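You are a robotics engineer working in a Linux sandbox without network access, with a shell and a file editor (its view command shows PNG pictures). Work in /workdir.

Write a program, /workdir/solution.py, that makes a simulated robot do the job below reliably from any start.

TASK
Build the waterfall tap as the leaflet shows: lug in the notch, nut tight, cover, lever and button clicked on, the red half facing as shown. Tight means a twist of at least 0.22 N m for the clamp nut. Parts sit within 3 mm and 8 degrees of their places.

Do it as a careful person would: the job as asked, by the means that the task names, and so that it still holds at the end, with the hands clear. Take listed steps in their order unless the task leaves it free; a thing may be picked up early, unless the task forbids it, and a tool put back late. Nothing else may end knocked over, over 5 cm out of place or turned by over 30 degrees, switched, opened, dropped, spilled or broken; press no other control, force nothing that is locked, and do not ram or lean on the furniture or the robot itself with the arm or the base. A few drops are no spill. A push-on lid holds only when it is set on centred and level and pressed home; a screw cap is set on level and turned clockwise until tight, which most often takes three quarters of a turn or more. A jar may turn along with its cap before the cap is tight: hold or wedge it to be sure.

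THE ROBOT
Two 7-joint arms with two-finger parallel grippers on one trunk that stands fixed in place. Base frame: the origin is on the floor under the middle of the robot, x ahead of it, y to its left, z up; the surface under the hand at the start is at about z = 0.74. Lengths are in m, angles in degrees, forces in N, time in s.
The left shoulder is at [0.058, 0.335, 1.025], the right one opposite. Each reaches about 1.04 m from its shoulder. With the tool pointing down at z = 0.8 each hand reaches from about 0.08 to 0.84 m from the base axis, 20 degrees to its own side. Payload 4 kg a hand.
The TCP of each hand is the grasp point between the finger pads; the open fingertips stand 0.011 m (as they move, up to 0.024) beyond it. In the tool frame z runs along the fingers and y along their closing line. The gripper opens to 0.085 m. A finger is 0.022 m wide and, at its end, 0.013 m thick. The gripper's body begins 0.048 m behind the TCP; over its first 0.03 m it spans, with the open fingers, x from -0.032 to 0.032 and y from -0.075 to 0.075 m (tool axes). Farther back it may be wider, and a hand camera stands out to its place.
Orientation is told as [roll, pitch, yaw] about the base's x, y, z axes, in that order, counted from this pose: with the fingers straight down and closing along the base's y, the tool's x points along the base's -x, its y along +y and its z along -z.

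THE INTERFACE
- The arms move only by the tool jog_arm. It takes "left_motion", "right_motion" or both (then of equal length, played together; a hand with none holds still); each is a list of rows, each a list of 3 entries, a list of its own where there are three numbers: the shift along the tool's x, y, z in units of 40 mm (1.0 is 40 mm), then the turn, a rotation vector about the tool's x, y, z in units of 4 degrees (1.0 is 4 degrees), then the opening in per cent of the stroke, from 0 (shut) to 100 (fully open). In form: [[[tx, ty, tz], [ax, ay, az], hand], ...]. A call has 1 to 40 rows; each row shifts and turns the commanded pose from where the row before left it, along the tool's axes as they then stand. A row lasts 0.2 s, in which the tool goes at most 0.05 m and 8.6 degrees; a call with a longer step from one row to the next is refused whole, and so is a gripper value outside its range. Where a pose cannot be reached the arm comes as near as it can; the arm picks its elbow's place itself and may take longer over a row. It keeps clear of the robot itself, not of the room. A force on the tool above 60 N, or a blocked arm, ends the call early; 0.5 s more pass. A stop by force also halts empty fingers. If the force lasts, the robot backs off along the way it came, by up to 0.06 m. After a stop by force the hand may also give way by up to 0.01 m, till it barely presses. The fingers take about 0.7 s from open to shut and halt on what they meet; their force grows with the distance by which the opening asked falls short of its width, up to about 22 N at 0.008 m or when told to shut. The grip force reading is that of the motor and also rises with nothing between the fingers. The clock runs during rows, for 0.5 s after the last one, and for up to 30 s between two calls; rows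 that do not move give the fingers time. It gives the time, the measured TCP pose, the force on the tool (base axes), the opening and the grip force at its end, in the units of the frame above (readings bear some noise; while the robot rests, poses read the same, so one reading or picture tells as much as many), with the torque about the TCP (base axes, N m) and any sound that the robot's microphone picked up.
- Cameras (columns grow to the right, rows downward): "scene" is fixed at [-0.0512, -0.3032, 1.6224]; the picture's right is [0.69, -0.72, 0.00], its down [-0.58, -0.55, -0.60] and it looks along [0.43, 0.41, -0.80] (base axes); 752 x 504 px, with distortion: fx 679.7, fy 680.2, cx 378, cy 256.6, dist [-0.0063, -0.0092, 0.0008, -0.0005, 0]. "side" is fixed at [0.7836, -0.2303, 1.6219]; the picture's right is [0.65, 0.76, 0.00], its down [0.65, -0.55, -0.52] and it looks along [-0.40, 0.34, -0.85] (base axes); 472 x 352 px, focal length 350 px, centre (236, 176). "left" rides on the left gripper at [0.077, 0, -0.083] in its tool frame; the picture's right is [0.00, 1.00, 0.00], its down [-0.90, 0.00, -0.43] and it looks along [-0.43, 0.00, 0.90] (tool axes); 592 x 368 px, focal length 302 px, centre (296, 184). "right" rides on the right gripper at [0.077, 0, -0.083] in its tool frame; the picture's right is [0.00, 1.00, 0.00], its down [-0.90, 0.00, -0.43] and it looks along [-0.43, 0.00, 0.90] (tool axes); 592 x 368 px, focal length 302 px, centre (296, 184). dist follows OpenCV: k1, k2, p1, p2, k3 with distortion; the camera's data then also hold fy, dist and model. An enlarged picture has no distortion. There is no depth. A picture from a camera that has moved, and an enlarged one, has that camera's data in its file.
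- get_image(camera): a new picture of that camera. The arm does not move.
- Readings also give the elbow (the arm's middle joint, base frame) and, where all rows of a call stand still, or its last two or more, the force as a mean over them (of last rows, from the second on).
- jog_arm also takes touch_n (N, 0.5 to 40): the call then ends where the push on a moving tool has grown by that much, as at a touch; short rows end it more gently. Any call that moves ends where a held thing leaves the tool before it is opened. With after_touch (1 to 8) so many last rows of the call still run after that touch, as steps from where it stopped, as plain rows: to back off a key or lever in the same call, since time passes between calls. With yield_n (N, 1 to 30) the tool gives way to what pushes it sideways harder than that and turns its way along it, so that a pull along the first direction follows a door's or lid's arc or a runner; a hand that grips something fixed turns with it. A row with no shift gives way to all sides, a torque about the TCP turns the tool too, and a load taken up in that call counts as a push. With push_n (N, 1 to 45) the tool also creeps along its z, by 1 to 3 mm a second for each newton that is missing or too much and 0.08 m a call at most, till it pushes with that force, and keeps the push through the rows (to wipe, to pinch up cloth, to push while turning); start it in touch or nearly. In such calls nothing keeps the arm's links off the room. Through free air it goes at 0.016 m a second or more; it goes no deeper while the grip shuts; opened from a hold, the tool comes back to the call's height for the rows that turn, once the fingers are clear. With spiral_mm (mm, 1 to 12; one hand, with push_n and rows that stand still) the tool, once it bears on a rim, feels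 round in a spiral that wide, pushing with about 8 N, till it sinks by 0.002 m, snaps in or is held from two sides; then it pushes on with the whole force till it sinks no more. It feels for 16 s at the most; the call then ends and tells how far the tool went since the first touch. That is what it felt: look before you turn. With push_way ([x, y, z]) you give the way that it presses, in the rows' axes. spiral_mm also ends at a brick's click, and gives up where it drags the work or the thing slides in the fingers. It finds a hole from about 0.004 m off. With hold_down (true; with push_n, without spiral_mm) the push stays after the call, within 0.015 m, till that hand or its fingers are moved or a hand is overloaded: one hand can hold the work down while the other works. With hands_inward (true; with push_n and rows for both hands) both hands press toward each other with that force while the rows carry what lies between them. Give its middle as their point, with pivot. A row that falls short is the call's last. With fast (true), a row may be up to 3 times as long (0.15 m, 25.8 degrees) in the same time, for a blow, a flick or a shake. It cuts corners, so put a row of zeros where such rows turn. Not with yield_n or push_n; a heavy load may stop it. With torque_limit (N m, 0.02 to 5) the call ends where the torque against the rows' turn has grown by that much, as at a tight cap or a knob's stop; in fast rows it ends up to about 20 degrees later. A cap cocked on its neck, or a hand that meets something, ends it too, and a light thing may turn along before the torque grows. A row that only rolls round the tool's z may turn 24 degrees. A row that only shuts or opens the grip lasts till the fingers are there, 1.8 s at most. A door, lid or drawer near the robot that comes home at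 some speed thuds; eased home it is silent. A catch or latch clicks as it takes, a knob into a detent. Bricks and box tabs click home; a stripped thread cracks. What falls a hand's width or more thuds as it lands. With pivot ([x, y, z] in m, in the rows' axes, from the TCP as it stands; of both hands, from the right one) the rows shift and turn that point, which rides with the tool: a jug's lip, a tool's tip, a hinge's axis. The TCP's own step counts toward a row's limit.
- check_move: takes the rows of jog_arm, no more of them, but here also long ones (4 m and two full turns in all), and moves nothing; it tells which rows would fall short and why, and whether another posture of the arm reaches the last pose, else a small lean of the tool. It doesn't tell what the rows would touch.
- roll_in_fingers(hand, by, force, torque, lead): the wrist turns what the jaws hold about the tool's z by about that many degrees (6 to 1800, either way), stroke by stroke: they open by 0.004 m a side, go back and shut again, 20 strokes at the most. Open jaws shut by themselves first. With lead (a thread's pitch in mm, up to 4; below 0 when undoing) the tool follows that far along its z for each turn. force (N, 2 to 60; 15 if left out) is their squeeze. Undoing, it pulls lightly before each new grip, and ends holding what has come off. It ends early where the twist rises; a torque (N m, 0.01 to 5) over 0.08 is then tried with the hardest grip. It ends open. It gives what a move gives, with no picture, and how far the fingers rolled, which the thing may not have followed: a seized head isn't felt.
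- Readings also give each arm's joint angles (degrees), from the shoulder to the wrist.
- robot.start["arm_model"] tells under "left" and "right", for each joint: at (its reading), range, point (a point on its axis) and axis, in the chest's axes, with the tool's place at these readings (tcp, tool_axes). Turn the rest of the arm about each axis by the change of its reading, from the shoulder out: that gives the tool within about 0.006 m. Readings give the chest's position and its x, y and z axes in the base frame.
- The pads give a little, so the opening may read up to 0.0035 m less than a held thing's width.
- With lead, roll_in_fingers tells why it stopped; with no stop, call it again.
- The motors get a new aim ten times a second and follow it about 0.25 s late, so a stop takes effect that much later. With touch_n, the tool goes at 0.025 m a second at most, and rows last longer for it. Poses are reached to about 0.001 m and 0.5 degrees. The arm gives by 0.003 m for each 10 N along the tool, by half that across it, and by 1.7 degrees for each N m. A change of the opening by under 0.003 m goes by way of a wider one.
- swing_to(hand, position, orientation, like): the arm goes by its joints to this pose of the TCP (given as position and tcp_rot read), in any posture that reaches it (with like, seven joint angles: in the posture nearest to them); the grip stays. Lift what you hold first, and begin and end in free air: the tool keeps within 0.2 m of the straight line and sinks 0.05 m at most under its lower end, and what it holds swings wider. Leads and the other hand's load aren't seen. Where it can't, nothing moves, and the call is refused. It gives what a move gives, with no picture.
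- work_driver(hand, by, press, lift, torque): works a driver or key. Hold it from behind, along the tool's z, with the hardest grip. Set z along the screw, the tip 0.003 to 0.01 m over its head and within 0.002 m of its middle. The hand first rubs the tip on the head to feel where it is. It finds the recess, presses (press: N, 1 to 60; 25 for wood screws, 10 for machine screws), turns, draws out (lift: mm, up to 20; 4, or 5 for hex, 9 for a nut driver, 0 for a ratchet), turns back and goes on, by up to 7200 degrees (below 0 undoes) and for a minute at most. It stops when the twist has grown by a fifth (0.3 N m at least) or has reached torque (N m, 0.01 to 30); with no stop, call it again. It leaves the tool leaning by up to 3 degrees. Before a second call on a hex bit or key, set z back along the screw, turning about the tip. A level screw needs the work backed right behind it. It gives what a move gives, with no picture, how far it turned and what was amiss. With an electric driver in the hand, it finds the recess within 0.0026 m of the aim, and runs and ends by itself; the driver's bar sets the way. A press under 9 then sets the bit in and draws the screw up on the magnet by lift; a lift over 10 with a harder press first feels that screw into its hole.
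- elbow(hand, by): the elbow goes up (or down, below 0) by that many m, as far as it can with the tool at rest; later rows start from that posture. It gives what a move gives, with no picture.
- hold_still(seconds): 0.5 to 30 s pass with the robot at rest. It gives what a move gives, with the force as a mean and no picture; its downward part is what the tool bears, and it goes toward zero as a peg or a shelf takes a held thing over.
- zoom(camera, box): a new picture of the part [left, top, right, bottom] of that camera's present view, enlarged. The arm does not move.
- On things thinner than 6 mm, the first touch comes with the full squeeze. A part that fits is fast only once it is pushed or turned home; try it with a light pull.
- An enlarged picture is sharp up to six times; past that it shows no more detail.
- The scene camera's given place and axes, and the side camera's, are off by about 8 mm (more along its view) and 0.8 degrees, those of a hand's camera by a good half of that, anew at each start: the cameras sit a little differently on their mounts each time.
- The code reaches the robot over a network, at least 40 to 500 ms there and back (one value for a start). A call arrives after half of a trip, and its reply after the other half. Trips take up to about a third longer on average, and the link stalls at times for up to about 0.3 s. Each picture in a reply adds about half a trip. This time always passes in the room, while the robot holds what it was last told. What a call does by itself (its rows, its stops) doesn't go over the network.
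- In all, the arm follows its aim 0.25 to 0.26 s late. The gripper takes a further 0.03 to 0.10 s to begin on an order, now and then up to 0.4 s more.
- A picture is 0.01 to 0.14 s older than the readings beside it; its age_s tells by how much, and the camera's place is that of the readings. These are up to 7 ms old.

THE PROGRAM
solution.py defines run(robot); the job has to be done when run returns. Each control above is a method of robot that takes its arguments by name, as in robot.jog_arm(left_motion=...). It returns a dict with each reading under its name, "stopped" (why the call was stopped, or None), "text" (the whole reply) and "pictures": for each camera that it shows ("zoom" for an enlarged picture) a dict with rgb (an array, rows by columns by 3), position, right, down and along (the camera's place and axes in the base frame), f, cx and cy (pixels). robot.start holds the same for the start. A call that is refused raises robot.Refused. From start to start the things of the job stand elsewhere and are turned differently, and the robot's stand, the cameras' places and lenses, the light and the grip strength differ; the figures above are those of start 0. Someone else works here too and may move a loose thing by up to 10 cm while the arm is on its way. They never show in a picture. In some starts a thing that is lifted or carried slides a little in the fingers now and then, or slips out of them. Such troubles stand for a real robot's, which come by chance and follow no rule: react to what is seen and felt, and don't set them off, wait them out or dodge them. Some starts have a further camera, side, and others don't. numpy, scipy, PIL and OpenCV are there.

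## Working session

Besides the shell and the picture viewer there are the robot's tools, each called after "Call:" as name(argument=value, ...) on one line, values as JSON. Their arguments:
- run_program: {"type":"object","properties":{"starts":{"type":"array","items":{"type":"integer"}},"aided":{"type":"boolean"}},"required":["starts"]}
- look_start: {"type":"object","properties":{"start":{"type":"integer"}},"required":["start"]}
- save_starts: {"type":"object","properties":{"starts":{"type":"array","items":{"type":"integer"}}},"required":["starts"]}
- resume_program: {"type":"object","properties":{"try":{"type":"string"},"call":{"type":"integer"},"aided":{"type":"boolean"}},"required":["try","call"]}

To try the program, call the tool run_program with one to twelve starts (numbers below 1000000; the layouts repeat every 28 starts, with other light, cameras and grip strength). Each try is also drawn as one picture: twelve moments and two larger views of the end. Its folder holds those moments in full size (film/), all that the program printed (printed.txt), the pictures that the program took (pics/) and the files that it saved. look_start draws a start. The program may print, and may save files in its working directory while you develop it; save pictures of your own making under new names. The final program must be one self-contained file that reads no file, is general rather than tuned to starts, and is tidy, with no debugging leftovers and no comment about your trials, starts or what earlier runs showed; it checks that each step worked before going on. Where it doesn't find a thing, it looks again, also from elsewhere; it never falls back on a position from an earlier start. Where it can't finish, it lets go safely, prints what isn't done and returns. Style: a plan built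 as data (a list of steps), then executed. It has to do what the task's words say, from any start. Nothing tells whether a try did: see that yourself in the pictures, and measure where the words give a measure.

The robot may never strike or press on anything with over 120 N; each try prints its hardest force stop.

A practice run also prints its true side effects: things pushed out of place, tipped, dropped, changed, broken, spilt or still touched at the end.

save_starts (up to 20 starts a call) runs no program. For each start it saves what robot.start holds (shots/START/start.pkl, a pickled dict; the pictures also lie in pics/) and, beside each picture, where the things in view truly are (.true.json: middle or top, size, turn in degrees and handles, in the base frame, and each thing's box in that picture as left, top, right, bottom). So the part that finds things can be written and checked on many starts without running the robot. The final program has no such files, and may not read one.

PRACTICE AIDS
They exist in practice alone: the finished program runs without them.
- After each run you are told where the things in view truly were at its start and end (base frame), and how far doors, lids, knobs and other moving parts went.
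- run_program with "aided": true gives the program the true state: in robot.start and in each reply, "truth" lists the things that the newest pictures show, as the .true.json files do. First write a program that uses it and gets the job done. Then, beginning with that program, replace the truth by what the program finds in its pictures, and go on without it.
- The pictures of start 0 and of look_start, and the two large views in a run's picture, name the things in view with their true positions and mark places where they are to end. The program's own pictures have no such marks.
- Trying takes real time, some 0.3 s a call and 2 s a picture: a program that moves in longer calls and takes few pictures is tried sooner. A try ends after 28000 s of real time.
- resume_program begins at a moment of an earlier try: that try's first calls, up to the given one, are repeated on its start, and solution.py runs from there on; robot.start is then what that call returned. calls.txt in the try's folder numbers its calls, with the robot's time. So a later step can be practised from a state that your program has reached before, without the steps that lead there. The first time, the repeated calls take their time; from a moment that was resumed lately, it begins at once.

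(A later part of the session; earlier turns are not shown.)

```bash
cd /workdir && cat dev/why4.py; sed -n 1,200p src/a_shapes.py; tail -40 runs/049_start213/printed.txt
```

```text
import sys; sys.argv=['x']
exec(open('dev/plan1.py').read().split("if __name__")[0])
from collections import Counter
job=mkjob(17); name='comb'
rest=RESTS[name][1]; job.rests[name]=rest
print(job.tap[:3,3], bearing(job.tap[:3,0]))
def reason(a,tool):
    L=np.linalg.norm(a.to_wrist(tool)); w=carry(tool,-WRIST_BACK*Z); p=a.posture(tool)
    return f"len{L:.0f} x{w[0]:.0f} tw{a.twist(tool):.0f} flex{p[5]:.0f}"
for yaw in (16,106):
    place=pose((344,-43,0),yaw*Z)@rest.pose; job.things[name]=Body(rest.solids,place)
    cl=Clutter(job.others(name)); single={k:Clutter([b]) for k,b in job.things.items() if k in ('tap','stand','rod')}
    for hold in rest.holds:
        seen=set()
        for cost,g in sorted(grasps(hold,rest),key=first):
            for spin in hold.spins:
                t=place@hold.axes@pose(turn=spin*Z)@g
                if angle_between(t[:3,2],-Z)>55 or carry(t,hand_skin(hold.width))[:,2].min()<TABLE_CLEARANCE: continue
                up=(-t[:2,2]).round(2); way=way_out(t,16); h=hand_skin(hold.width+8)
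                rooms={k:round(min(c.room(w,h) for w in way),1) for k,c in single.items()}
                if rooms['tap']<-6: continue
                key=(tuple(up),spin)
                print(yaw,hold.width,spin,round(cost,1),'up',up,rooms,[round(job.effort(a,way),1) for a in job.arms],reason(job.arms[0],t),reason(job.arms[1],t))
"""Builds the waterfall tap: comb, cartridge, nut, cover, lever, button and pop-up rod.

PLAN, at the end, lists the steps; each checks its own result and is tried again after a setback.
Things are found by fitting models of their shapes to the hand cameras' pictures.
Lengths are in mm and angles in degrees; z counts from the nominal table top.
A pose is a 4 x 4 matrix.
"""
import re
from collections import namedtuple
from contextlib import suppress
from functools import lru_cache
from itertools import chain, product
from operator import itemgetter

import cv2
import numpy as np
from scipy.spatial import cKDTree
from scipy.spatial.transform import Rotation

TABLE_HEIGHT = 740.0
X, Y, Z = np.eye(3)
first = itemgetter(0)


# ---------------------------------------------------------------- geometry

def unit(v):
    return v / (np.linalg.norm(v, axis=-1, keepdims=True) + 1e-12)


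def pose(at=(0, 0, 0), turn=(0, 0, 0)):
    """The pose with this origin and this rotation vector."""
    matrix = np.eye(4)
    matrix[:3, :3] = Rotation.from_rotvec(np.asarray(turn, float), degrees=True).as_matrix()
    matrix[:3, 3] = at
    return matrix


def about(point, turn):
    """The turn by this rotation vector about a point."""
    return pose(point, turn) @ pose(np.negative(point))


def inverse(matrix):
    return np.linalg.inv(matrix)


def carry(matrix, points):
    """Points given in a pose's frame, as seen from outside it."""
    return np.asarray(points, float) @ matrix[:3, :3].T + matrix[:3, 3]


def turn_of(matrix):
    return Rotation.from_matrix(matrix[:3, :3]).as_rotvec(degrees=True)


def bearing(v):
    return np.degrees(np.arctan2(v[1], v[0]))


def heading(angle):
    return np.array([np.cos(np.radians(angle)), np.sin(np.radians(angle)), 0.0])


def angle_between(a, b):
    return np.degrees(np.arccos(np.clip(unit(a) @ unit(b), -1, 1)))


def steps_between(low, high, spacing):
    """The middles of equal steps of about this size."""
    count = max(1, int(round((high - low) / spacing)))
    return low + (np.arange(count) + 0.5) * (high - low) / count


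def both_ways(most, step):
    return np.arange(-most, most + step / 2, step)


def at_height(xy, z):
    return np.column_stack([xy, np.broadcast_to(z, len(xy))])


# ---------------------------------------------------------------- shapes

class Solid:
    """An upright piece of a thing. `shows` names the edges that pictures show well:
    t(op), b(ottom) and s(ides); `trust` is their weight in a fine measurement.
    `tint` is its colour, where that is dependable."""

    def __init__(self, z, bevel=0.0, shows='tbs', trust=1.0, tint=None):
        self.low, self.high = z
        self.bevel, self.shows, self.trust, self.tint = bevel, shows, trust, tint

    def distance(self, points):
        """Signed distance of points from the solid, below zero inside."""
        across = self.distance_across(points[..., 0], points[..., 1])
        along = np.maximum(self.low - points[..., 2], points[..., 2] - self.high)
        return np.where((across > 0) & (along > 0), np.hypot(across, along), np.maximum(across, along))

    def edges(self, eye, spacing):
        """Points on the edges and their directions, side by side in one array."""
        found = [np.zeros((0, 6))]
        for letter, z, inset in (('t', self.high, self.bevel), ('b', self.low, 0.0)):
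            if letter in self.shows:
                xy, way = self.rim(inset, spacing)
                found.append(np.hstack([at_height(xy, z), at_height(way, 0)]))
        if 's' in self.shows:
            heights = steps_between(self.low, self.high - self.bevel, spacing)
            found.append(np.array([[*xy, z, 0, 0, 1] for xy in self.flanks(eye) for z in heights]))
        return np.vstack(found)

    def skin(self, spacing, inset=0.0):
        """Points all over the surface."""
        rim = self.rim(0.0, spacing)[0]
        grid = np.stack(np.meshgrid(*(steps_between(a, b, spacing)
                                      for a, b in zip(rim.min(0), rim.max(0)))), -1).reshape(-1, 2)
        face = grid[self.distance_across(*grid.T) < -inset]
        levels = np.linspace(self.low + inset, self.high - inset, int((self.high - self.low) / spacing) + 2)
        return np.vstack([at_height(face, self.high), at_height(face, self.low)]
                         + [at_height(rim, z) for z in levels])


class Tube(Solid):
    def __init__(self, radius, z, bore=0.0, at=(0, 0), **looks):
        super().__init__(z, **looks)
        self.radius, self.bore, self.at = radius, bore, np.array(at, float)

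    def distance_across(self, x, y):
        r = np.hypot(x - self.at[0], y - self.at[1])
        return np.maximum(r - self.radius, self.bore - r) if self.bore else r - self.radius

    def rim(self, inset, spacing):
        points, ways = [], []
        for r in filter(None, (self.radius - inset, self.bore)):
            angles = steps_between(0, 2 * np.pi, min(spacing / r, np.pi / 6))
            points.append(self.at + r * np.column_stack([np.cos(angles), np.sin(angles)]))
            ways.append(np.column_stack([-np.sin(angles), np.cos(angles)]))
        return np.vstack(points), np.vstack(ways)

    def flanks(self, eye):
        toward = eye[:2] - self.at
        spread = np.degrees(np.arccos(min(1.0, self.radius / (np.linalg.norm(toward) + 1e-9))))
        return [self.at + self.radius * heading(bearing(toward) + side)[:2] for side in (spread, -spread)]


class Prism(Solid):
    def __init__(self, corners, z, **looks):
        """The corners of a convex outline, counter-clockwise."""
        super().__init__(z, **looks)
        self.corners = np.array(corners, float)
        sides = np.roll(self.corners, -1, axis=0) - self.corners
        self.lengths, self.ways = np.linalg.norm(sides, axis=1), unit(sides)
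        self.normals = self.ways[:, ::-1] * [1, -1]

    def distance_across(self, x, y):
        return np.max([(x - c[0]) * n[0] + (y - c[1]) * n[1] for c, n in zip(self.corners, self.normals)], axis=0)

    def rim(self, inset, spacing):
        rows = np.array([[*(corner + s * way - inset * normal), *way]
                         for corner, way, normal, length in zip(self.corners, self.ways, self.normals, self.lengths)
                         if length > 1
                         for s in steps_between(inset, length - inset, spacing)])
        return rows[:, :2], rows[:, 2:]

    def flanks(self, eye):
        return self.corners


def box(x, y, z, **looks):
    (x0, x1), (y0, y1) = sorted(x), sorted(y)
    return Prism([(x0, y0), (x1, y0), (x1, y1), (x0, y1)], z, **looks)


def ring_of(radius, angles, at=(0, 0)):
    return [np.add(at, radius * heading(a)[:2]) for a in angles]


class Body(namedtuple('Body', 'solids pose')):
    """Solids at a pose."""

    def distance(self, points):
        local = carry(inverse(self.pose), points)
        return np.min([solid.distance(local) for solid in self.solids], axis=0)

    def skin(self, spacing):
        return carry(self.pose, np.vstack([solid.skin(spacing) for solid in self.solids]))

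    def ball(self):
        """The middle and the radius of a ball round the body."""
        skin = self.skin(4)
        middle = (skin.min(0) + skin.max(0)) / 2
        return middle, np.linalg.norm(skin - middle, axis=1).max()


# Every part has its origin in the middle of its foot, z up, and x where the spout points in the end.
PLATE_HEIGHT = 13.5
PLATE = [box((-62, 48), (-62, 62), (0, PLATE_HEIGHT), bevel=0.5, shows='t', trust=0.02, tint='dark')]
BOLTS = [Prism(ring_of(4.7, range(0, 360, 60), (x, y)), (14, 17), shows='t', tint='pale')
         for x in (-50, 36) for y in (-50, 50)]
TAP_BODY = [
Could not set the comb into the spout: the comb has slipped
Could not set the comb into the spout: the fingers missed the comb
Could not set the comb into the spout: no grasp reaches the comb
Could not set the comb into the spout: no grasp reaches the comb
Could not set the comb into the spout: no grasp reaches the comb
Could not set the comb into the spout: no grasp reaches the comb
Could not set the comb into the spout: no grasp reaches the comb
Could not set the comb into the spout: no grasp reaches the comb
Not done: set the comb into the spout; set the cartridge in, lug in the notch; set the nut on; tighten the nut; click the cover on; keep the button within reach; click the lever on; click the button in; face the red half to the left, as seen from the spout; set the rod into its guide; take the hands clear
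```

```bash
cd /workdir && export OMP_NUM_THREADS=1 OPENBLAS_NUM_THREADS=1; sed -n 200,330p src/a_shapes.py; cat dev/plan1.py; cat dev/mc3.py; ls runs/049_start213 | head; timeout 200 python3 dev/why4.py | head -40
```

```text
TAP_BODY = [
    Tube(25, (14, 104), bore=16, shows=''),
    Tube(19, (104, 116), bore=16.2, bevel=0.8, shows='t'),
    Tube(8.2, (14, 52.3), bore=4.4, at=(-42, 0), shows='t', trust=0.3),
    box((20, 123), (-19.6, 19.6), (57, 62), shows=''),
    *(box((20, 123), (16.3 * side, 19.6 * side), (62, 76), shows='') for side in (-1, 1)),
]
TAP = PLATE + BOLTS + TAP_BODY
COMB = [
    box((-6, 6), (-16, 16), (15, 27), bevel=0.4, tint='grey'),
    box((-6, 6), (-16, 16), (0, 15), shows='bs'),
]
CARTRIDGE = [
    Tube(15, (2, 41.4), bevel=0.2, tint='blue'),
    Tube(14, (0, 2), shows=''),
    Tube(10.5, (42, 57), tint='grey'),
    box((-4.5, 4.5), (-4.5, 4.5), (57, 69.8), shows='ts'),
    box((-3, 3), (-3, 3), (69.8, 71.3), shows='t'),
    box((14.5, 18.1), (-2.7, 2.7), (30, 40), shows='ts', tint='yellow'),
]
NUT = [
    Tube(22.3, (13, 16.1), bore=11, bevel=0.5, shows='t'),
    Tube(22.3, (0, 13), bore=19, shows='bs'),
]
COVER = [
    Tube(11.1, (23, 24.7), bore=10.9, shows='t'),
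    Tube(23.4, (15, 18.6), shows='t', trust=0.2, tint='grey'),
    Tube(25, (0, 15), bore=22.6, shows='bs', trust=0.5),
]
LEVER = [
    Tube(22, (18, 24.1), bore=7, bevel=2, shows='t', tint='grey'),
    Tube(22, (0, 18), shows='s'),
    box((19, 65), (-11.5, 11.5), (17, 23.8), bevel=1.5, shows='t', tint='grey'),
]
BUTTON = [
    Prism(ring_of(8, range(180, 361, 30)), (14, 14.8), shows='', tint='red'),
    Prism(ring_of(8, range(0, 181, 30)), (14, 14.8), shows='', tint='blue'),
    box((-7.5, 7.5), (-0.01, 0.01), (14, 14.8), shows='t'),
    Tube(8.2, (13.5, 14.8), shows='t'),
    Tube(9.5, (6.5, 13.5), shows='bs', trust=0.3),
    Tube(6.3, (0, 6.5), shows='bs', trust=0.3),
]
ROD = [
    Tube(5.4, (88, 92), shows='t'),
    Tube(7, (76, 88), shows='s'),
    Tube(5.4, (70, 76), shows='b'),
    Tube(3, (0, 70), shows='bs'),
]
BESIDE_ROD = [Tube(6.3, (0, 66), shows='s')]
STAND = [Tube(27, (0, 32), bore=4.4, bevel=0.8, tint='brown')]
LEAFLET_FOOT = [box((0, 14), (-210, 210), (0, 4), shows='t', tint='grey')]
LEAFLET = [box((0, 6), (-225, 225), (0, 315))]
LEAFLET_LEAN = 32.0

# A part that has fallen over shows other edges, and a round one may have rolled by any angle.
FALLEN_COMB = [
    box((-6, 6), (-16, 16), (13.5, 27), bevel=0.4, tint='grey'),
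    *(box((-6, 6), (y - 0.9, y + 0.9), (0, 13.5), shows='bs') for y in np.linspace(-15.1, 15.1, 7)),
]
FALLEN_CARTRIDGE = [*CARTRIDGE[:3], Tube(5, (57, 71), shows='')]
FALLEN_NUT = [
    Tube(19, (13, 16.1), bore=11, shows='tb'),
    Tube(22.3, (0, 16.1), bore=19, shows='bs'),
]
FALLEN_COVER = [
    COVER[0],
    Tube(22.6, (17, 19), bore=18, shows='', tint='grey'),
    Tube(25, (0, 15), bore=22.6, shows='b', tint='grey'),
]
NUT_ON_ITS_RIM = [
    Tube(22.3, (0, 13), bore=19.5, shows='bs'),
    Tube(22.3, (13, 16.1), bore=11, shows='t'),
]
COVER_ON_ITS_RIM = [
    Tube(25.2, (0, 17), bore=22.6, shows='bs'),
    Tube(22, (17, 21.5), shows=''),
    Tube(11.1, (21.5, 24.7), bore=10.9, shows='t'),
    box((-25.2, -22), (-11, 11), (1, 16), shows='', tint='grey'),
]
FALLEN_LEVER = [
    Tube(22, (0, 24.1), shows='b', tint='grey'),
    box((-4.8, 4.8), (-4.8, 4.8), (0, 1), shows='b'),
    box((19, 65), (-11.5, 11.5), (17, 23.8), shows='b', tint='grey'),
]
LEVER_ON_ITS_SIDE = {up: [
    Tube(22, (0, 24.1), bore=7, bevel=1, shows='tb'),
    box((19, 65), (-11.5, 11.5), (17, 23.8), shows=''),
    box((19, 65), (11.2 * up, 11.5 * up), (17.4, 23.4), tint='grey'),
    box((-8, 8), (20.5 * up, 22 * up), (1, 23), shows='', tint='grey'),
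] for up in (1, -1)}
FALLEN_BUTTON = [
    Tube(8.2, (13.5, 14.8), shows='t'),
    Tube(9.5, (6.5, 13.5), shows='bs'),
    Tube(6.6, (0, 6.5), shows='bs', tint='grey'),
]
FALLEN_ROD = [
    Tube(5.4, (88, 92), shows='t'),
    Tube(7, (76, 88), shows='s', tint='grey'),
    Tube(5.4, (70, 76), shows='b'),
    Tube(3, (0, 70), shows='bs', tint='grey'),
]

# Behind the fingers, in the tool's frame: the palm, then the wrist, the camera and the arm's last link.
PALM = box((-32, 32), (-48, 48), (-78, -48))
ARM_END = [
    box((-60, 44), (-45, 45), (-130, -78)),
    box((44, 108), (-25, 25), (-125, -72)),
    Tube(48, (-330, -130)),
]


def finger_reach(gap):
    """How far the fingertips stand beyond the TCP at this opening."""
    return np.sqrt(57.2 ** 2 - (gap / 2 - 4.9) ** 2) - 32.7


def finger_solids(gap):
    """The fingers, which thicken from the tips back, and their knuckles, in the tool's frame."""
    tip, inner = finger_reach(gap), gap / 2
    pieces = (11, 8, 0, 38), (11, 14, 6, 38), (13, 22, 24, 45), (14, 32, 36, 58)
    fingers = [box((-half, half), (side * inner, side * (inner + thickness)), (tip - back, tip - front))
               for side in (-1, 1) for half, thickness, front, back in pieces]
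    knuckles = [box((-20, 20), (side * max(inner - 3, 1), side * 75), (-78, min(tip - 52, -28))) for side in (-1, 1)]
    return fingers + knuckles


def hand_solids(gap):
    return finger_solids(gap) + [PALM] + ARM_END
exec(open('dev/lib.py').read())
exec(open('src/d_parts.py').read()); exec(open('src/e_task.py').read()); exec(open('src/y_debug.py').read()); print=_print
class R: pass
TAPS=pickle.load(open('dev/taps.pkl','rb'))
def shot_truth(n):
    T={}
    for f in glob.glob(f'shots/{n}/**/*.true.json',recursive=True):
        d=json.load(open(f))
        for t in (d if isinstance(d,list) else d.get('things',[])): T[SHORT[t['name']]]=t
    return T
def mkjob(n):
    rb=R(); rb.start=pickle.load(open(f'shots/{n}/start.pkl','rb'))
    job=Job(rb); T,t=TAPS[n]; tr=shot_truth(n); job.things['tap']=Body(TAP,T); DBG['job']=job; job.arms[0].leftmost=T[1,3]+ROOM_TO_THE_LEFT
    if any(k not in tr for k in RESTS):
        r=sorted(glob.glob(f'runs/0[12]*_start{n}/log.pkl'))[-1]
        for l in pickle.load(open(r,'rb'))['log']:
            for x in l['truth'] or []: tr.setdefault(SHORT[x['name']],x)
    job.things['leaflet']=Body(LEAFLET,pose(to_mm(t['centre'])*[1,1,0],(t['yaw']+90)*Z)@pose(-96.5*X)@pose(turn=LEAFLET_LEAN*Y))
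    for k in RESTS: job.things[k]=Body(RESTS[k][0].solids,true_place(tr[k])); job.rests[k]=RESTS[k][0]
    return job
globals()['show_move']=lambda *a:None
def seat(job,k): job.things[k]=job.seated(k,6*(k=='nut'))
def one(n):
    job=mkjob(n); o=f'{n} {job.tap[:2,3].round()}'; t0=time.time()
    for k in SEATS:
        m=job.plan_move(k,job.rests[k],job.things[k].pose,job.seats_on_tap(k),job.arms)
        if m: t=job.things[k].pose@m.pick; o+=f" | {k[:3]} {m.arm.side[0]} {m.cost:.1f}{' tight' if m.opening-m.hold.width<10 else ''} p{angle_between(t[:3,2],-Z):.0f}"+(f' high{m.seat.short}' if m.seat.short else '')
        else: o+=f' | {k} NONE'
        seat(job,k)
    return o+f' {time.time()-t0:.0f}s'
if __name__=='__main__':
    from multiprocessing import Pool
    for o in Pool(2).map(one,[int(n) for n in sys.argv[1].split(',')] if len(sys.argv)>1 else range(28),1): print(o)
import sys; A2=sys.argv[1:]
src=open('dev/mc.py').read(); exec(src[:src.index("if __name__=='__main__':")])
def two(arg):
    n,name,k,seed=arg; job=scene(*arg); b=job.things[name]; sk=b.skin(3); t0=time.time()
    out=f"{arg} {'near' if seed%4==0 else 'home'} {(b.ball()[0][:2]-job.tap[:2,3]).round()} tap {job.tap[0,3]:.0f}"
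    for q in SEATS:
        if q==name: break
        job.fitted.add(q)
    gone=[q for q in SEATS if q!=name and q not in job.fitted and job.things[q].distance(sk).min()<80 and q!='rod']
    for q in gone: del job.things[q]
    r,c=feasible(job,name)
    return arg,r,out+f' {r} {c} {time.time()-t0:.0f}s'
if __name__=='__main__':
    from multiprocessing import Pool
    jobs=[o[0] for p in A2[0].split(',') for o in pickle.load(open(f'dev/mc_{p}.pkl','rb')) if o[1] is None]
    res=[]
    for o in Pool(2).imap(two,jobs): print(o[2],flush=True); res.append(o)
    pickle.dump(res,open('dev/mc_left.pkl','wb'))
calls.txt
film
film.png
pics
printed.txt
solution.py
[455.  -79.9  -0. ] -179.91690363235807
16 32 180 1.5 up [0. 0.] {'tap': np.float64(-1.7), 'stand': 12, 'rod': 12} [np.float64(1.5), np.float64(1.4)] len472 x333 tw82 flex35 len402 x333 tw-42 flex26
16 32 180 1.8 up [0. 0.] {'tap': np.float64(-2.4), 'stand': 12, 'rod': 12} [np.float64(1.5), np.float64(1.4)] len472 x333 tw82 flex35 len402 x333 tw-42 flex26
16 32 0 1.8 up [-0. -0.] {'tap': np.float64(-1.7), 'stand': 12, 'rod': 12} [np.float64(1.6), np.float64(2.2)] len472 x333 tw-98 flex35 len402 x333 tw138 flex26
16 32 0 2.0 up [-0. -0.] {'tap': np.float64(-2.4), 'stand': 12, 'rod': 12} [np.float64(1.6), np.float64(2.2)] len472 x333 tw-98 flex35 len402 x333 tw138 flex26
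16 32 180 2.2 up [0. 0.] {'tap': np.float64(-2.0), 'stand': 12, 'rod': 12} [np.float64(1.5), np.float64(1.4)] len472 x333 tw82 flex36 len402 x333 tw-42 flex27
16 32 0 2.6 up [-0. -0.] {'tap': np.float64(-2.0), 'stand': 12, 'rod': 12} [np.float64(1.6), np.float64(2.2)] len472 x333 tw-98 flex36 len402 x333 tw138 flex27
16 32 180 5.9 up [-0.2 -0.1] {'tap': np.float64(-2.5), 'stand': 12, 'rod': 12} [np.float64(1.8), inf] len453 x267 tw91 flex32 len344 x267 tw-48 flex11
16 32 0 6.2 up [-0.2 -0.1] {'tap': np.float64(-2.5), 'stand': 12, 'rod': 12} [np.float64(1.6), inf] len453 x267 tw-89 flex32 len344 x267 tw132 flex11
16 32 180 7.6 up [-0.4 -0.1] {'tap': np.float64(-2.4), 'stand': 12, 'rod': 12} [np.float64(inf), inf] len443 x204 tw99 flex35 len292 x204 tw-56 flex20
16 32 0 7.9 up [-0.4 -0.1] {'tap': np.float64(-2.4), 'stand': 12, 'rod': 12} [np.float64(inf), np.float64(inf)] len443 x204 tw-81 flex35 len292 x204 tw124 flex20
16 27 90 0.0 up [ 0. -0.] {'tap': np.float64(-2.0), 'stand': 12, 'rod': 12} [np.float64(1.3), np.float64(2.1)] len476 x344 tw-9 flex36 len412 x344 tw-131 flex28
16 27 270 0.0 up [-0.  0.] {'tap': np.float64(-2.0), 'stand': 12, 'rod': 12} [inf, np.float64(1.4)] len476 x344 tw171 flex36 len412 x344 tw49 flex28
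16 27 90 0.7 up [ 0. -0.] {'tap': np.float64(-1.3), 'stand': 12, 'rod': 12} [np.float64(1.3), np.float64(2.1)] len473 x343 tw-9 flex35 len414 x343 tw-132 flex28
16 27 270 0.7 up [-0.  0.] {'tap': np.float64(-2.0), 'stand': 12, 'rod': 12} [inf, np.float64(1.4)] len478 x345 tw171 flex36 len411 x345 tw49 flex28
16 27 90 0.8 up [ 0. -0.] {'tap': np.float64(-2.0), 'stand': 12, 'rod': 12} [np.float64(1.3), np.float64(2.1)] len478 x345 tw-9 flex36 len411 x345 tw-131 flex28
16 27 270 0.8 up [-0.  0.] {'tap': np.float64(-1.3), 'stand': 12, 'rod': 12} [inf, np.float64(1.4)] len473 x343 tw171 flex35 len414 x343 tw48 flex28
16 27 90 1.2 up [ 0. -0.] {'tap': np.float64(-1.4), 'stand': 12, 'rod': 12} [np.float64(1.3), np.float64(2.1)] len471 x343 tw-9 flex35 len415 x343 tw-132 flex28
16 27 270 1.2 up [-0.  0.] {'tap': np.float64(-2.0), 'stand': 12, 'rod': 12} [inf, np.float64(1.4)] len480 x345 tw171 flex36 len410 x345 tw49 flex27
16 27 90 1.5 up [ 0. -0.] {'tap': np.float64(-2.0), 'stand': 12, 'rod': 12} [np.float64(1.2), np.float64(2.1)] len481 x346 tw-9 flex36 len409 x346 tw-131 flex27
16 27 270 1.5 up [-0.  0.] {'tap': np.float64(-1.1), 'stand': 12, 'rod': 12} [inf, np.float64(1.4)] len470 x342 tw171 flex35 len415 x342 tw48 flex28
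16 27 90 1.7 up [ 0. -0.] {'tap': np.float64(-0.7), 'stand': 12, 'rod': 12} [np.float64(1.3), np.float64(2.1)] len469 x342 tw-9 flex35 len416 x342 tw-132 flex28
16 27 270 1.7 up [-0.  0.] {'tap': np.float64(-2.0), 'stand': 12, 'rod': 12} [inf, np.float64(1.4)] len482 x346 tw171 flex37 len409 x346 tw49 flex27
16 27 90 1.9 up [-0.1  0.2] {'tap': np.float64(4.9), 'stand': 12, 'rod': np.float64(5.4)} [np.float64(1.8), inf] len411 x325 tw-12 flex17 len450 x325 tw-139 flex40
16 27 270 1.9 up [ 0.1 -0.2] {'tap': np.float64(-2.4), 'stand': 12, 'rod': 12} [inf, np.float64(1.8)] len540 x363 tw174 flex55 len382 x363 tw58 flex22
16 27 90 2.0 up [-0.1  0.2] {'tap': np.float64(2.0), 'stand': 12, 'rod': np.float64(8.0)} [np.float64(1.8), inf] len414 x326 tw-12 flex17 len448 x326 tw-139 flex40
16 27 270 2.0 up [ 0.1 -0.2] {'tap': np.float64(-2.4), 'stand': 12, 'rod': 12} [inf, np.float64(1.8)] len538 x362 tw174 flex55 len383 x362 tw57 flex22
16 27 90 2.1 up [-0.1  0.2] {'tap': np.float64(0.2), 'stand': 12, 'rod': np.float64(9.9)} [np.float64(1.8), inf] len416 x326 tw-12 flex17 len447 x326 tw-139 flex40
16 27 270 2.1 up [ 0.1 -0.2] {'tap': np.float64(-2.4), 'stand': 12, 'rod': 12} [inf, np.float64(1.8)] len536 x362 tw174 flex55 len384 x362 tw57 flex22
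16 27 90 2.2 up [ 0.1 -0.2] {'tap': np.float64(-2.4), 'stand': 12, 'rod': 12} [np.float64(1.1), np.float64(2.2)] len540 x363 tw-6 flex55 len382 x363 tw-122 flex22
16 27 270 2.2 up [-0.1  0.2] {'tap': np.float64(4.9), 'stand': 12, 'rod': np.float64(5.4)} [inf, np.float64(1.1)] len411 x325 tw168 flex17 len450 x325 tw41 flex40
16 27 90 2.3 up [-0.1  0.2] {'tap': np.float64(-0.4), 'stand': 12, 'rod': np.float64(11.8)} [np.float64(1.8), inf] len418 x327 tw-12 flex17 len445 x327 tw-139 flex39
16 27 270 2.3 up [ 0.1 -0.2] {'tap': np.float64(-2.4), 'stand': 12, 'rod': 12} [inf, np.float64(1.8)] len534 x361 tw174 flex54 len385 x361 tw57 flex22
16 27 90 2.3 up [ 0.1 -0.2] {'tap': np.float64(-2.4), 'stand': 12, 'rod': 12} [np.float64(1.1), np.float64(2.2)] len538 x362 tw-6 flex55 len383 x362 tw-123 flex22
16 27 270 2.3 up [-0.1  0.2] {'tap': np.float64(2.0), 'stand': 12, 'rod': np.float64(8.0)} [inf, np.float64(1.1)] len414 x326 tw168 flex17 len448 x326 tw41 flex40
16 27 90 2.4 up [ 0.1 -0.2] {'tap': np.float64(-2.4), 'stand': 12, 'rod': 12} [np.float64(1.1), np.float64(2.2)] len536 x362 tw-6 flex55 len384 x362 tw-123 flex22
16 27 270 2.4 up [-0.1  0.2] {'tap': np.float64(0.2), 'stand': 12, 'rod': np.float64(9.9)} [inf, np.float64(1.1)] len416 x326 tw168 flex17 len447 x326 tw41 flex40
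16 27 90 2.6 up [ 0.1 -0.2] {'tap': np.float64(-2.4), 'stand': 12, 'rod': 12} [np.float64(1.1), np.float64(2.2)] len534 x361 tw-6 flex54 len385 x361 tw-123 flex22
16 27 270 2.6 up [-0.1  0.2] {'tap': np.float64(-0.4), 'stand': 12, 'rod': np.float64(11.8)} [inf, np.float64(1.1)] len418 x327 tw168 flex17 len445 x327 tw41 flex39
16 27 90 2.6 up [-0.1  0.2] {'tap': np.float64(5.8), 'stand': 12, 'rod': np.float64(2.9)} [np.float64(1.8), inf] len409 x324 tw-12 flex16 len451 x324 tw-140 flex40Traceback (most recent call last):
  File "/workdir/dev/why4.py", line 23, in <module>
    print(yaw,hold.width,spin,round(cost,1),'up',up,rooms,[round(job.effort(a,way),1) for a in job.arms],reason(job.arms[0],t),reason(job.arms[1],t))
    ~~~~~^^^^^^^^^^^^^^^^^^^^^^^^^^^^^^^^^^^^^^^^^^^^^^^^^^^^^^^^^^^^^^^^^^^^^^^^^^^^^^^^^^^^^^^^^^^^^^^^^^^^^^^^^^^^^^^^^^^^^^^^^^^^^^^^^^^^^^^^^^^^
BrokenPipeError: [Errno 32] Broken pipe
```

```bash
cd /workdir && cat src/c_arm.py; sed -n 205,260p runs/049_start213/calls.txt | cut -c1-200
```

```text
# ---------------------------------------------------------------- the arms

STRAIGHT_DOWN = pose(turn=180 * Y)
STROKE = 85.0
WRIST_BACK = 309.5
UPPER_ARM, FOREARM = 421.0, 314.0
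ARM_LENGTH = (290.0, 728.0)
TRUNK_FRONT = 190.0
GUARD_FORCE = 6.0


class Setback(Exception):
    """A step went wrong in a way that another attempt may mend."""


def tool_pose(at, yaw, lean=(0, 0, 0)):
    """The tool pointing down, turned by yaw, then leant by a level rotation vector."""
    return pose(at, lean) @ pose(turn=yaw * Z) @ STRAIGHT_DOWN


def sighting(target, distance, yaw, slant, lean):
    """The tool pose from which the camera sees the target `slant` degrees off the tool's axis."""
    return tool_pose(target, yaw, lean) @ pose(-CAMERA_PLACE - distance * heading(90 + slant)[[0, 2, 1]])


def yaw_and_lean(tool):
    """The reverse of tool_pose."""
    lean = unit(np.cross(-Z, tool[:3, 2])) * angle_between(-Z, tool[:3, 2])
    return bearing(-(pose(turn=-lean) @ tool)[:3, 0]), lean


def raised(place, by):
    return pose(by * Z) @ place


class Arm:
    """One arm with its gripper and camera. `tool` and `gap` are measured, `aim` and `opening` commanded.
    The wrist keeps to the right of y = `leftmost`."""

    def __init__(self, robot, side):
        self.robot, self.side = robot, side
        self.outward = 1 if side == 'left' else -1
        chest, axes = robot.start['chest position'], np.array(robot.start['chest axes'])
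        self.shoulder = to_mm(chest + robot.start['arm_model'][side]['point'][1] @ axes)
        self.mount, self.clicked, self.leftmost = np.zeros(6), False, np.inf
        self.read(robot.start)
        self.aim, self.opening = self.tool, min(self.gap, STROKE)

    def ask(self, control, **arguments):
        try:
            return getattr(self.robot, control)(**arguments)
        except self.robot.Refused as refusal:
            raise Setback(f'{control} was refused: {refusal}') from refusal

    def read(self, reply):
        """Takes the readings from a reply. A snap tells that a part has clicked home, a pop that it is loose again."""
        self.reply = reply
        for line in reply.get('text', '').splitlines():
            for sound in re.findall('snap|click|pop', line) if line.startswith('heard') else ():
                self.clicked = sound != 'pop'
        self.tool = pose(to_mm(reply[self.side + '_position']))
        turn = Rotation.from_euler('xyz', reply[self.side + '_tcp_rot'], degrees=True)
        self.tool[:3, :3] = turn.as_matrix() @ STRAIGHT_DOWN[:3, :3]
        self.gap = 1000 * reply[self.side + '_grip_width']
        self.force = np.array(reply[self.side + '_wrist_force'])  #DBG
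        self.elbow = to_mm(reply[self.side + '_elbow'])
        self.joints = np.array(reply[self.side + '_joint angles'])
        trace(self, reply)  #DBG

    # What the arm can reach

    def to_wrist(self, tool):
        return carry(tool, -WRIST_BACK * Z) - self.shoulder

    def toward_shoulder(self, at):
        """The axis about which a tool at this place leans toward the shoulder."""
        return unit(np.cross(Z, self.shoulder - at))

    def easy_yaw(self, tool):
        """The yaw at which the last joint is in the middle of its range."""
        return bearing(self.to_wrist(tool)) + 180 - 12 * self.outward

    def twist(self, tool):
        """How far the pose turns the last joint from the middle of its range."""
        return (yaw_and_lean(tool)[0] - self.easy_yaw(tool) + 180) % 360 - 180

    def strain(self, tool):
        """A cost that grows toward the limits of the arm and is infinite past them."""
        length, twist = np.linalg.norm(self.to_wrist(tool)), abs(self.twist(tool))
        wrist = carry(tool, -WRIST_BACK * Z)
        if twist > 148 or not ARM_LENGTH[0] < length < ARM_LENGTH[1]:
            return np.inf
        if min(tool[0, 3], wrist[0]) < TRUNK_FRONT or wrist[1] > self.leftmost:
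            return np.inf
        roll, flex, turn = np.abs(self.posture(tool)[4:])
        if not 15 < flex < 112 or turn > 150:
            return np.inf
        return (length / 500 + 2 * ramp(length, 690, 730) + ramp(length, 360, 290) + ramp(max(twist, turn), 60, 160)
                + ramp(flex, 100, 115) + ramp(flex, 45, 15) + ramp(roll, 90, 120))

    def to_elbow(self, tool):
        """From the shoulder to the elbow, when that is up."""
        wrist = self.to_wrist(tool)
        length = np.linalg.norm(wrist)
        spread = np.arccos(min(1.0, (length ** 2 + UPPER_ARM ** 2 - FOREARM ** 2) / (2 * length * UPPER_ARM)))
        return UPPER_ARM * (np.cos(spread) * unit(wrist) + np.sin(spread) * unit(Z - unit(wrist) * unit(wrist)[2]))

    def posture(self, tool):
        """Roughly the joint angles that reach the pose with the elbow up."""
        wrist, elbow = self.to_wrist(tool), self.to_elbow(tool)
        forearm, hinge = unit(wrist - elbow), heading(bearing(wrist) + 90)
        knuckle = unit(np.cross(forearm, tool[:3, 2]))
        turn = bearing([-knuckle @ tool[:3, 1], knuckle @ tool[:3, 0]]) + 12 * self.outward
        turn = self.twist(tool) + (turn - self.twist(tool) + 180) % 360 - 180
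        tilt = bearing([elbow[2], elbow @ heading(bearing(wrist))])
        roll = bearing([knuckle @ hinge, knuckle @ np.cross(forearm, hinge)])
        return np.array([-self.outward * bearing(wrist), tilt, 0, angle_between(elbow, forearm),
                         self.outward * roll, angle_between(forearm, tool[:3, 2]), -self.outward * turn])

    def bones(self, tool):
        """Points along the arm at this pose, from the palm to the elbow."""
        ends = carry(tool, -70 * Z), self.shoulder + self.to_elbow(tool)
        return np.vstack([np.linspace(self.shoulder + self.to_wrist(tool), end, 7) for end in ends])

    def nearness(self, tool, bones):
        """A cost for coming near the other arm's bones, infinite where the arms might meet."""
        apart = np.linalg.norm(self.bones(tool)[:, None] - bones, axis=2).min()
        return np.inf if apart < 170 else 2 * ramp(apart, 240, 170)

    def nearest_yaw(self, at, yaw):
        """The yaw nearest to this one that the arm takes with ease at a place."""
        upright = tool_pose(at, yaw)
        return self.easy_yaw(upright) + np.clip(self.twist(upright), -90, 90)

    # Moving

    def jog(self, path, **options):
        """Runs through these poses, one to a row, and tells why the arm stopped early, if it did.
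        As the tool leans, the elbow drifts outward, so it is raised again on the way."""
        while path:
            count = next((i for i, tool in enumerate(path[:40]) if angle_between(tool[:3, 2], path[0][:3, 2]) > 15), 40)
            goals, path = path[:count], path[count:]
            steps = [inverse(before) @ goal for before, goal in zip([self.aim, *goals], goals)]
            per_cent = 100 * self.opening / STROKE
            rows = [[(step[:3, 3] / 40).tolist(), (turn_of(step) / 4).tolist(), per_cent] for step in steps]
            self.read(self.ask('jog_arm', **{self.side + '_motion': rows}, **options))
            self.aim = goals[-1]
            stopped = self.reply['stopped'] or ('the arm fell short' if 'out of reach' in self.reply['text'] else None)
            if stopped or 'push_n' in options or np.linalg.norm(self.tool[:3, 3] - self.aim[:3, 3]) > 15:
                self.aim = self.tool
            if stopped:
                return stopped
            sag = (self.shoulder + self.to_elbow(self.tool) - self.elbow)[2]
            if path and sag > 10:
                before = self.elbow, self.joints  #DBG
                self.read(self.ask('elbow', hand=self.side, by=sag / 1000))
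                note('  elbow', self.side, sag, *before, self.elbow, self.joints, self.tool[:3, 3] - self.aim[:3, 3], self.reply['stopped'])  #DBG
        return None

    def route(self, goals, stride):
        """Rows from the aim through these poses, turning the way that the last joint allows."""
        yaw, lean = yaw_and_lean(self.aim)
        yaw += 360 * round((self.easy_yaw(self.aim) - self.outward * self.joints[6] - yaw) / 360)
        here, path = np.r_[self.aim[:3, 3], yaw, lean], []
        for goal in goals:
            there = np.r_[goal[:3, 3], self.easy_yaw(goal) + self.twist(goal), yaw_and_lean(goal)[1]]
            change = there - here
            if np.linalg.norm(change[:2]) < 1 and abs(change[3]) > 355:
                change[3] -= 360 * np.sign(change[3])
            rows = max(np.linalg.norm(change[:3]) / stride, (abs(change[3]) + np.linalg.norm(change[4:])) / 8)
            for share in np.linspace(0, 1, int(np.ceil(rows - 0.01)) + 1)[1:]:
                now = here + share * change
                path.append(tool_pose(now[:3], now[3], now[4:]))
            here = here + change
        return path

    def move(self, *goals, stride=35.0, **options):
        """Goes through these poses and comes to rest at the last."""
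        stopped = self.jog(self.route(goals, stride) + [goals[-1]] * 3, **options)
        if stopped:
            raise Setback(stopped)

    def overhead(self, tool, level):
        """The pose raised to this level, as much more upright or leant toward the shoulder as the arm's reach asks."""
        if level <= tool[2, 3]:
            return tool
        yaw, lean = yaw_and_lean(tool)
        leans = [share * lean for share in (1, 0.75, 0.5, 0.25, 0)]
        leans += [lean + extra * self.toward_shoulder(tool[:3, 3]) for extra in range(6, 40, 6)]
        options = [tool_pose([*tool[:2, 3], level], yaw, leaning) for leaning in leans]
        return next((option for option in options if self.strain(option) < np.inf), options[0])

    def travel(self, goal, level, loaded=False):
        """Rises till the TCP is at this level, goes across and comes down to the goal.
        An empty hand's arm takes its usual posture again on the way, if it has drifted far from that."""
        lifted = [self.overhead(place, level) for place in (self.aim, goal)]
        if loaded:
            return self.move(*lifted, goal)
        self.move(*lifted)
        if np.abs(self.joints - self.posture(self.aim))[[0, 2]].max() > 30:
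            self.change_posture(self.overhead(goal, level + 30))
        if self.aim[2, 3] > goal[2, 3] + 0.1:
            self.move(goal)

    def change_posture(self, tool):
        """Takes the elbow-up posture while the tool waits at this pose."""
        self.move(tool)
        turn = Rotation.from_matrix(tool[:3, :3] @ STRAIGHT_DOWN[:3, :3].T).as_euler('xyz', degrees=True)
        try:
            self.read(self.ask('swing_to', hand=self.side, position=((tool[:3, 3] + TABLE_HEIGHT * Z) / 1000).tolist(),
                               orientation=turn.tolist(), like=self.posture(tool).tolist()))
        except Setback:
            print('REFUSED swing')  #DBG
            return
        DBG['swings'] = DBG.get('swings', 0) + 1  #DBG
        if self.reply['stopped']:
            self.aim = self.tool
        self.move(tool)

    def settle(self, goal, point):
        """Goes gently to the goal, then corrects by the measured pose till this point of the tool is in place."""
        self.move(goal, stride=5.0, touch_n=GUARD_FORCE)
        for _ in range(5):
            miss = carry(goal, point) - carry(self.tool, point)
            if np.linalg.norm(miss * [1, 1, 0.3]) < 0.2:
                break
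            self.move(pose(0.8 * miss) @ self.aim)
        DBG.setdefault('turns', []).append(np.linalg.norm(turn_of(inverse(goal) @ self.tool)))  #DBG

    def lower(self, depth, force, stride=2.0):
        """Goes straight down till it has gone this deep or pushes with this force; tells whether it touched."""
        goal = raised(self.aim, -depth)
        return bool(self.jog(self.route([goal], stride) + [goal] * 2, touch_n=force))

    def set_opening(self, opening):
        self.opening = float(np.clip(opening, 0, STROKE))
        self.jog([self.aim])

    # Looking

    def viewpoint(self, target, distance, twist, slant, lean=(0, 0, 0)):
        """A pose for looking at the target, leant toward the shoulder as far as the arm's length asks."""
        for extra in range(0, 50, 4):
            leaning = lean + extra * self.toward_shoulder(target)
            tool = sighting(target, distance, self.easy_yaw(tool_pose(target, 0, leaning)) + twist, slant, leaning)
            if np.linalg.norm(self.to_wrist(tool)) < ARM_LENGTH[1] - 25:
                break
        return tool

    def look(self, target=None, radius=None):
        """A picture of all that is in view, or an enlarged one of a ball round the target."""
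        if target is None:
            reply = self.ask('get_image', camera=self.side)
        else:
            lens = self.robot.start['pictures'][self.side]
            size = np.array(lens['rgb'].shape[1::-1])
            socket = self.tool @ pose(CAMERA_PLACE) @ pose(self.mount[:3], self.mount[3:])
            local = carry(inverse(socket), target) @ CAMERA_AXES
            middle = (lens['cx'], lens['cy']) + lens['f'] * local[:2] / local[2]
            half = size / 2 * np.clip(2 * lens['f'] * radius / local[2] / size[1], 1 / 6, 1)
            middle = np.clip(middle, half, size - half)
            corners = *(middle - half), *(middle + half)
            reply = self.ask('zoom', camera=self.side, box=[int(round(value)) for value in corners])
        record(self, reply)  #DBG
        return View(reply['pictures'][self.side if target is None else 'zoom'], self.tool, self.gap, self.mount)
205 560.0 s swing_to
206 561.3 s jog_arm
```

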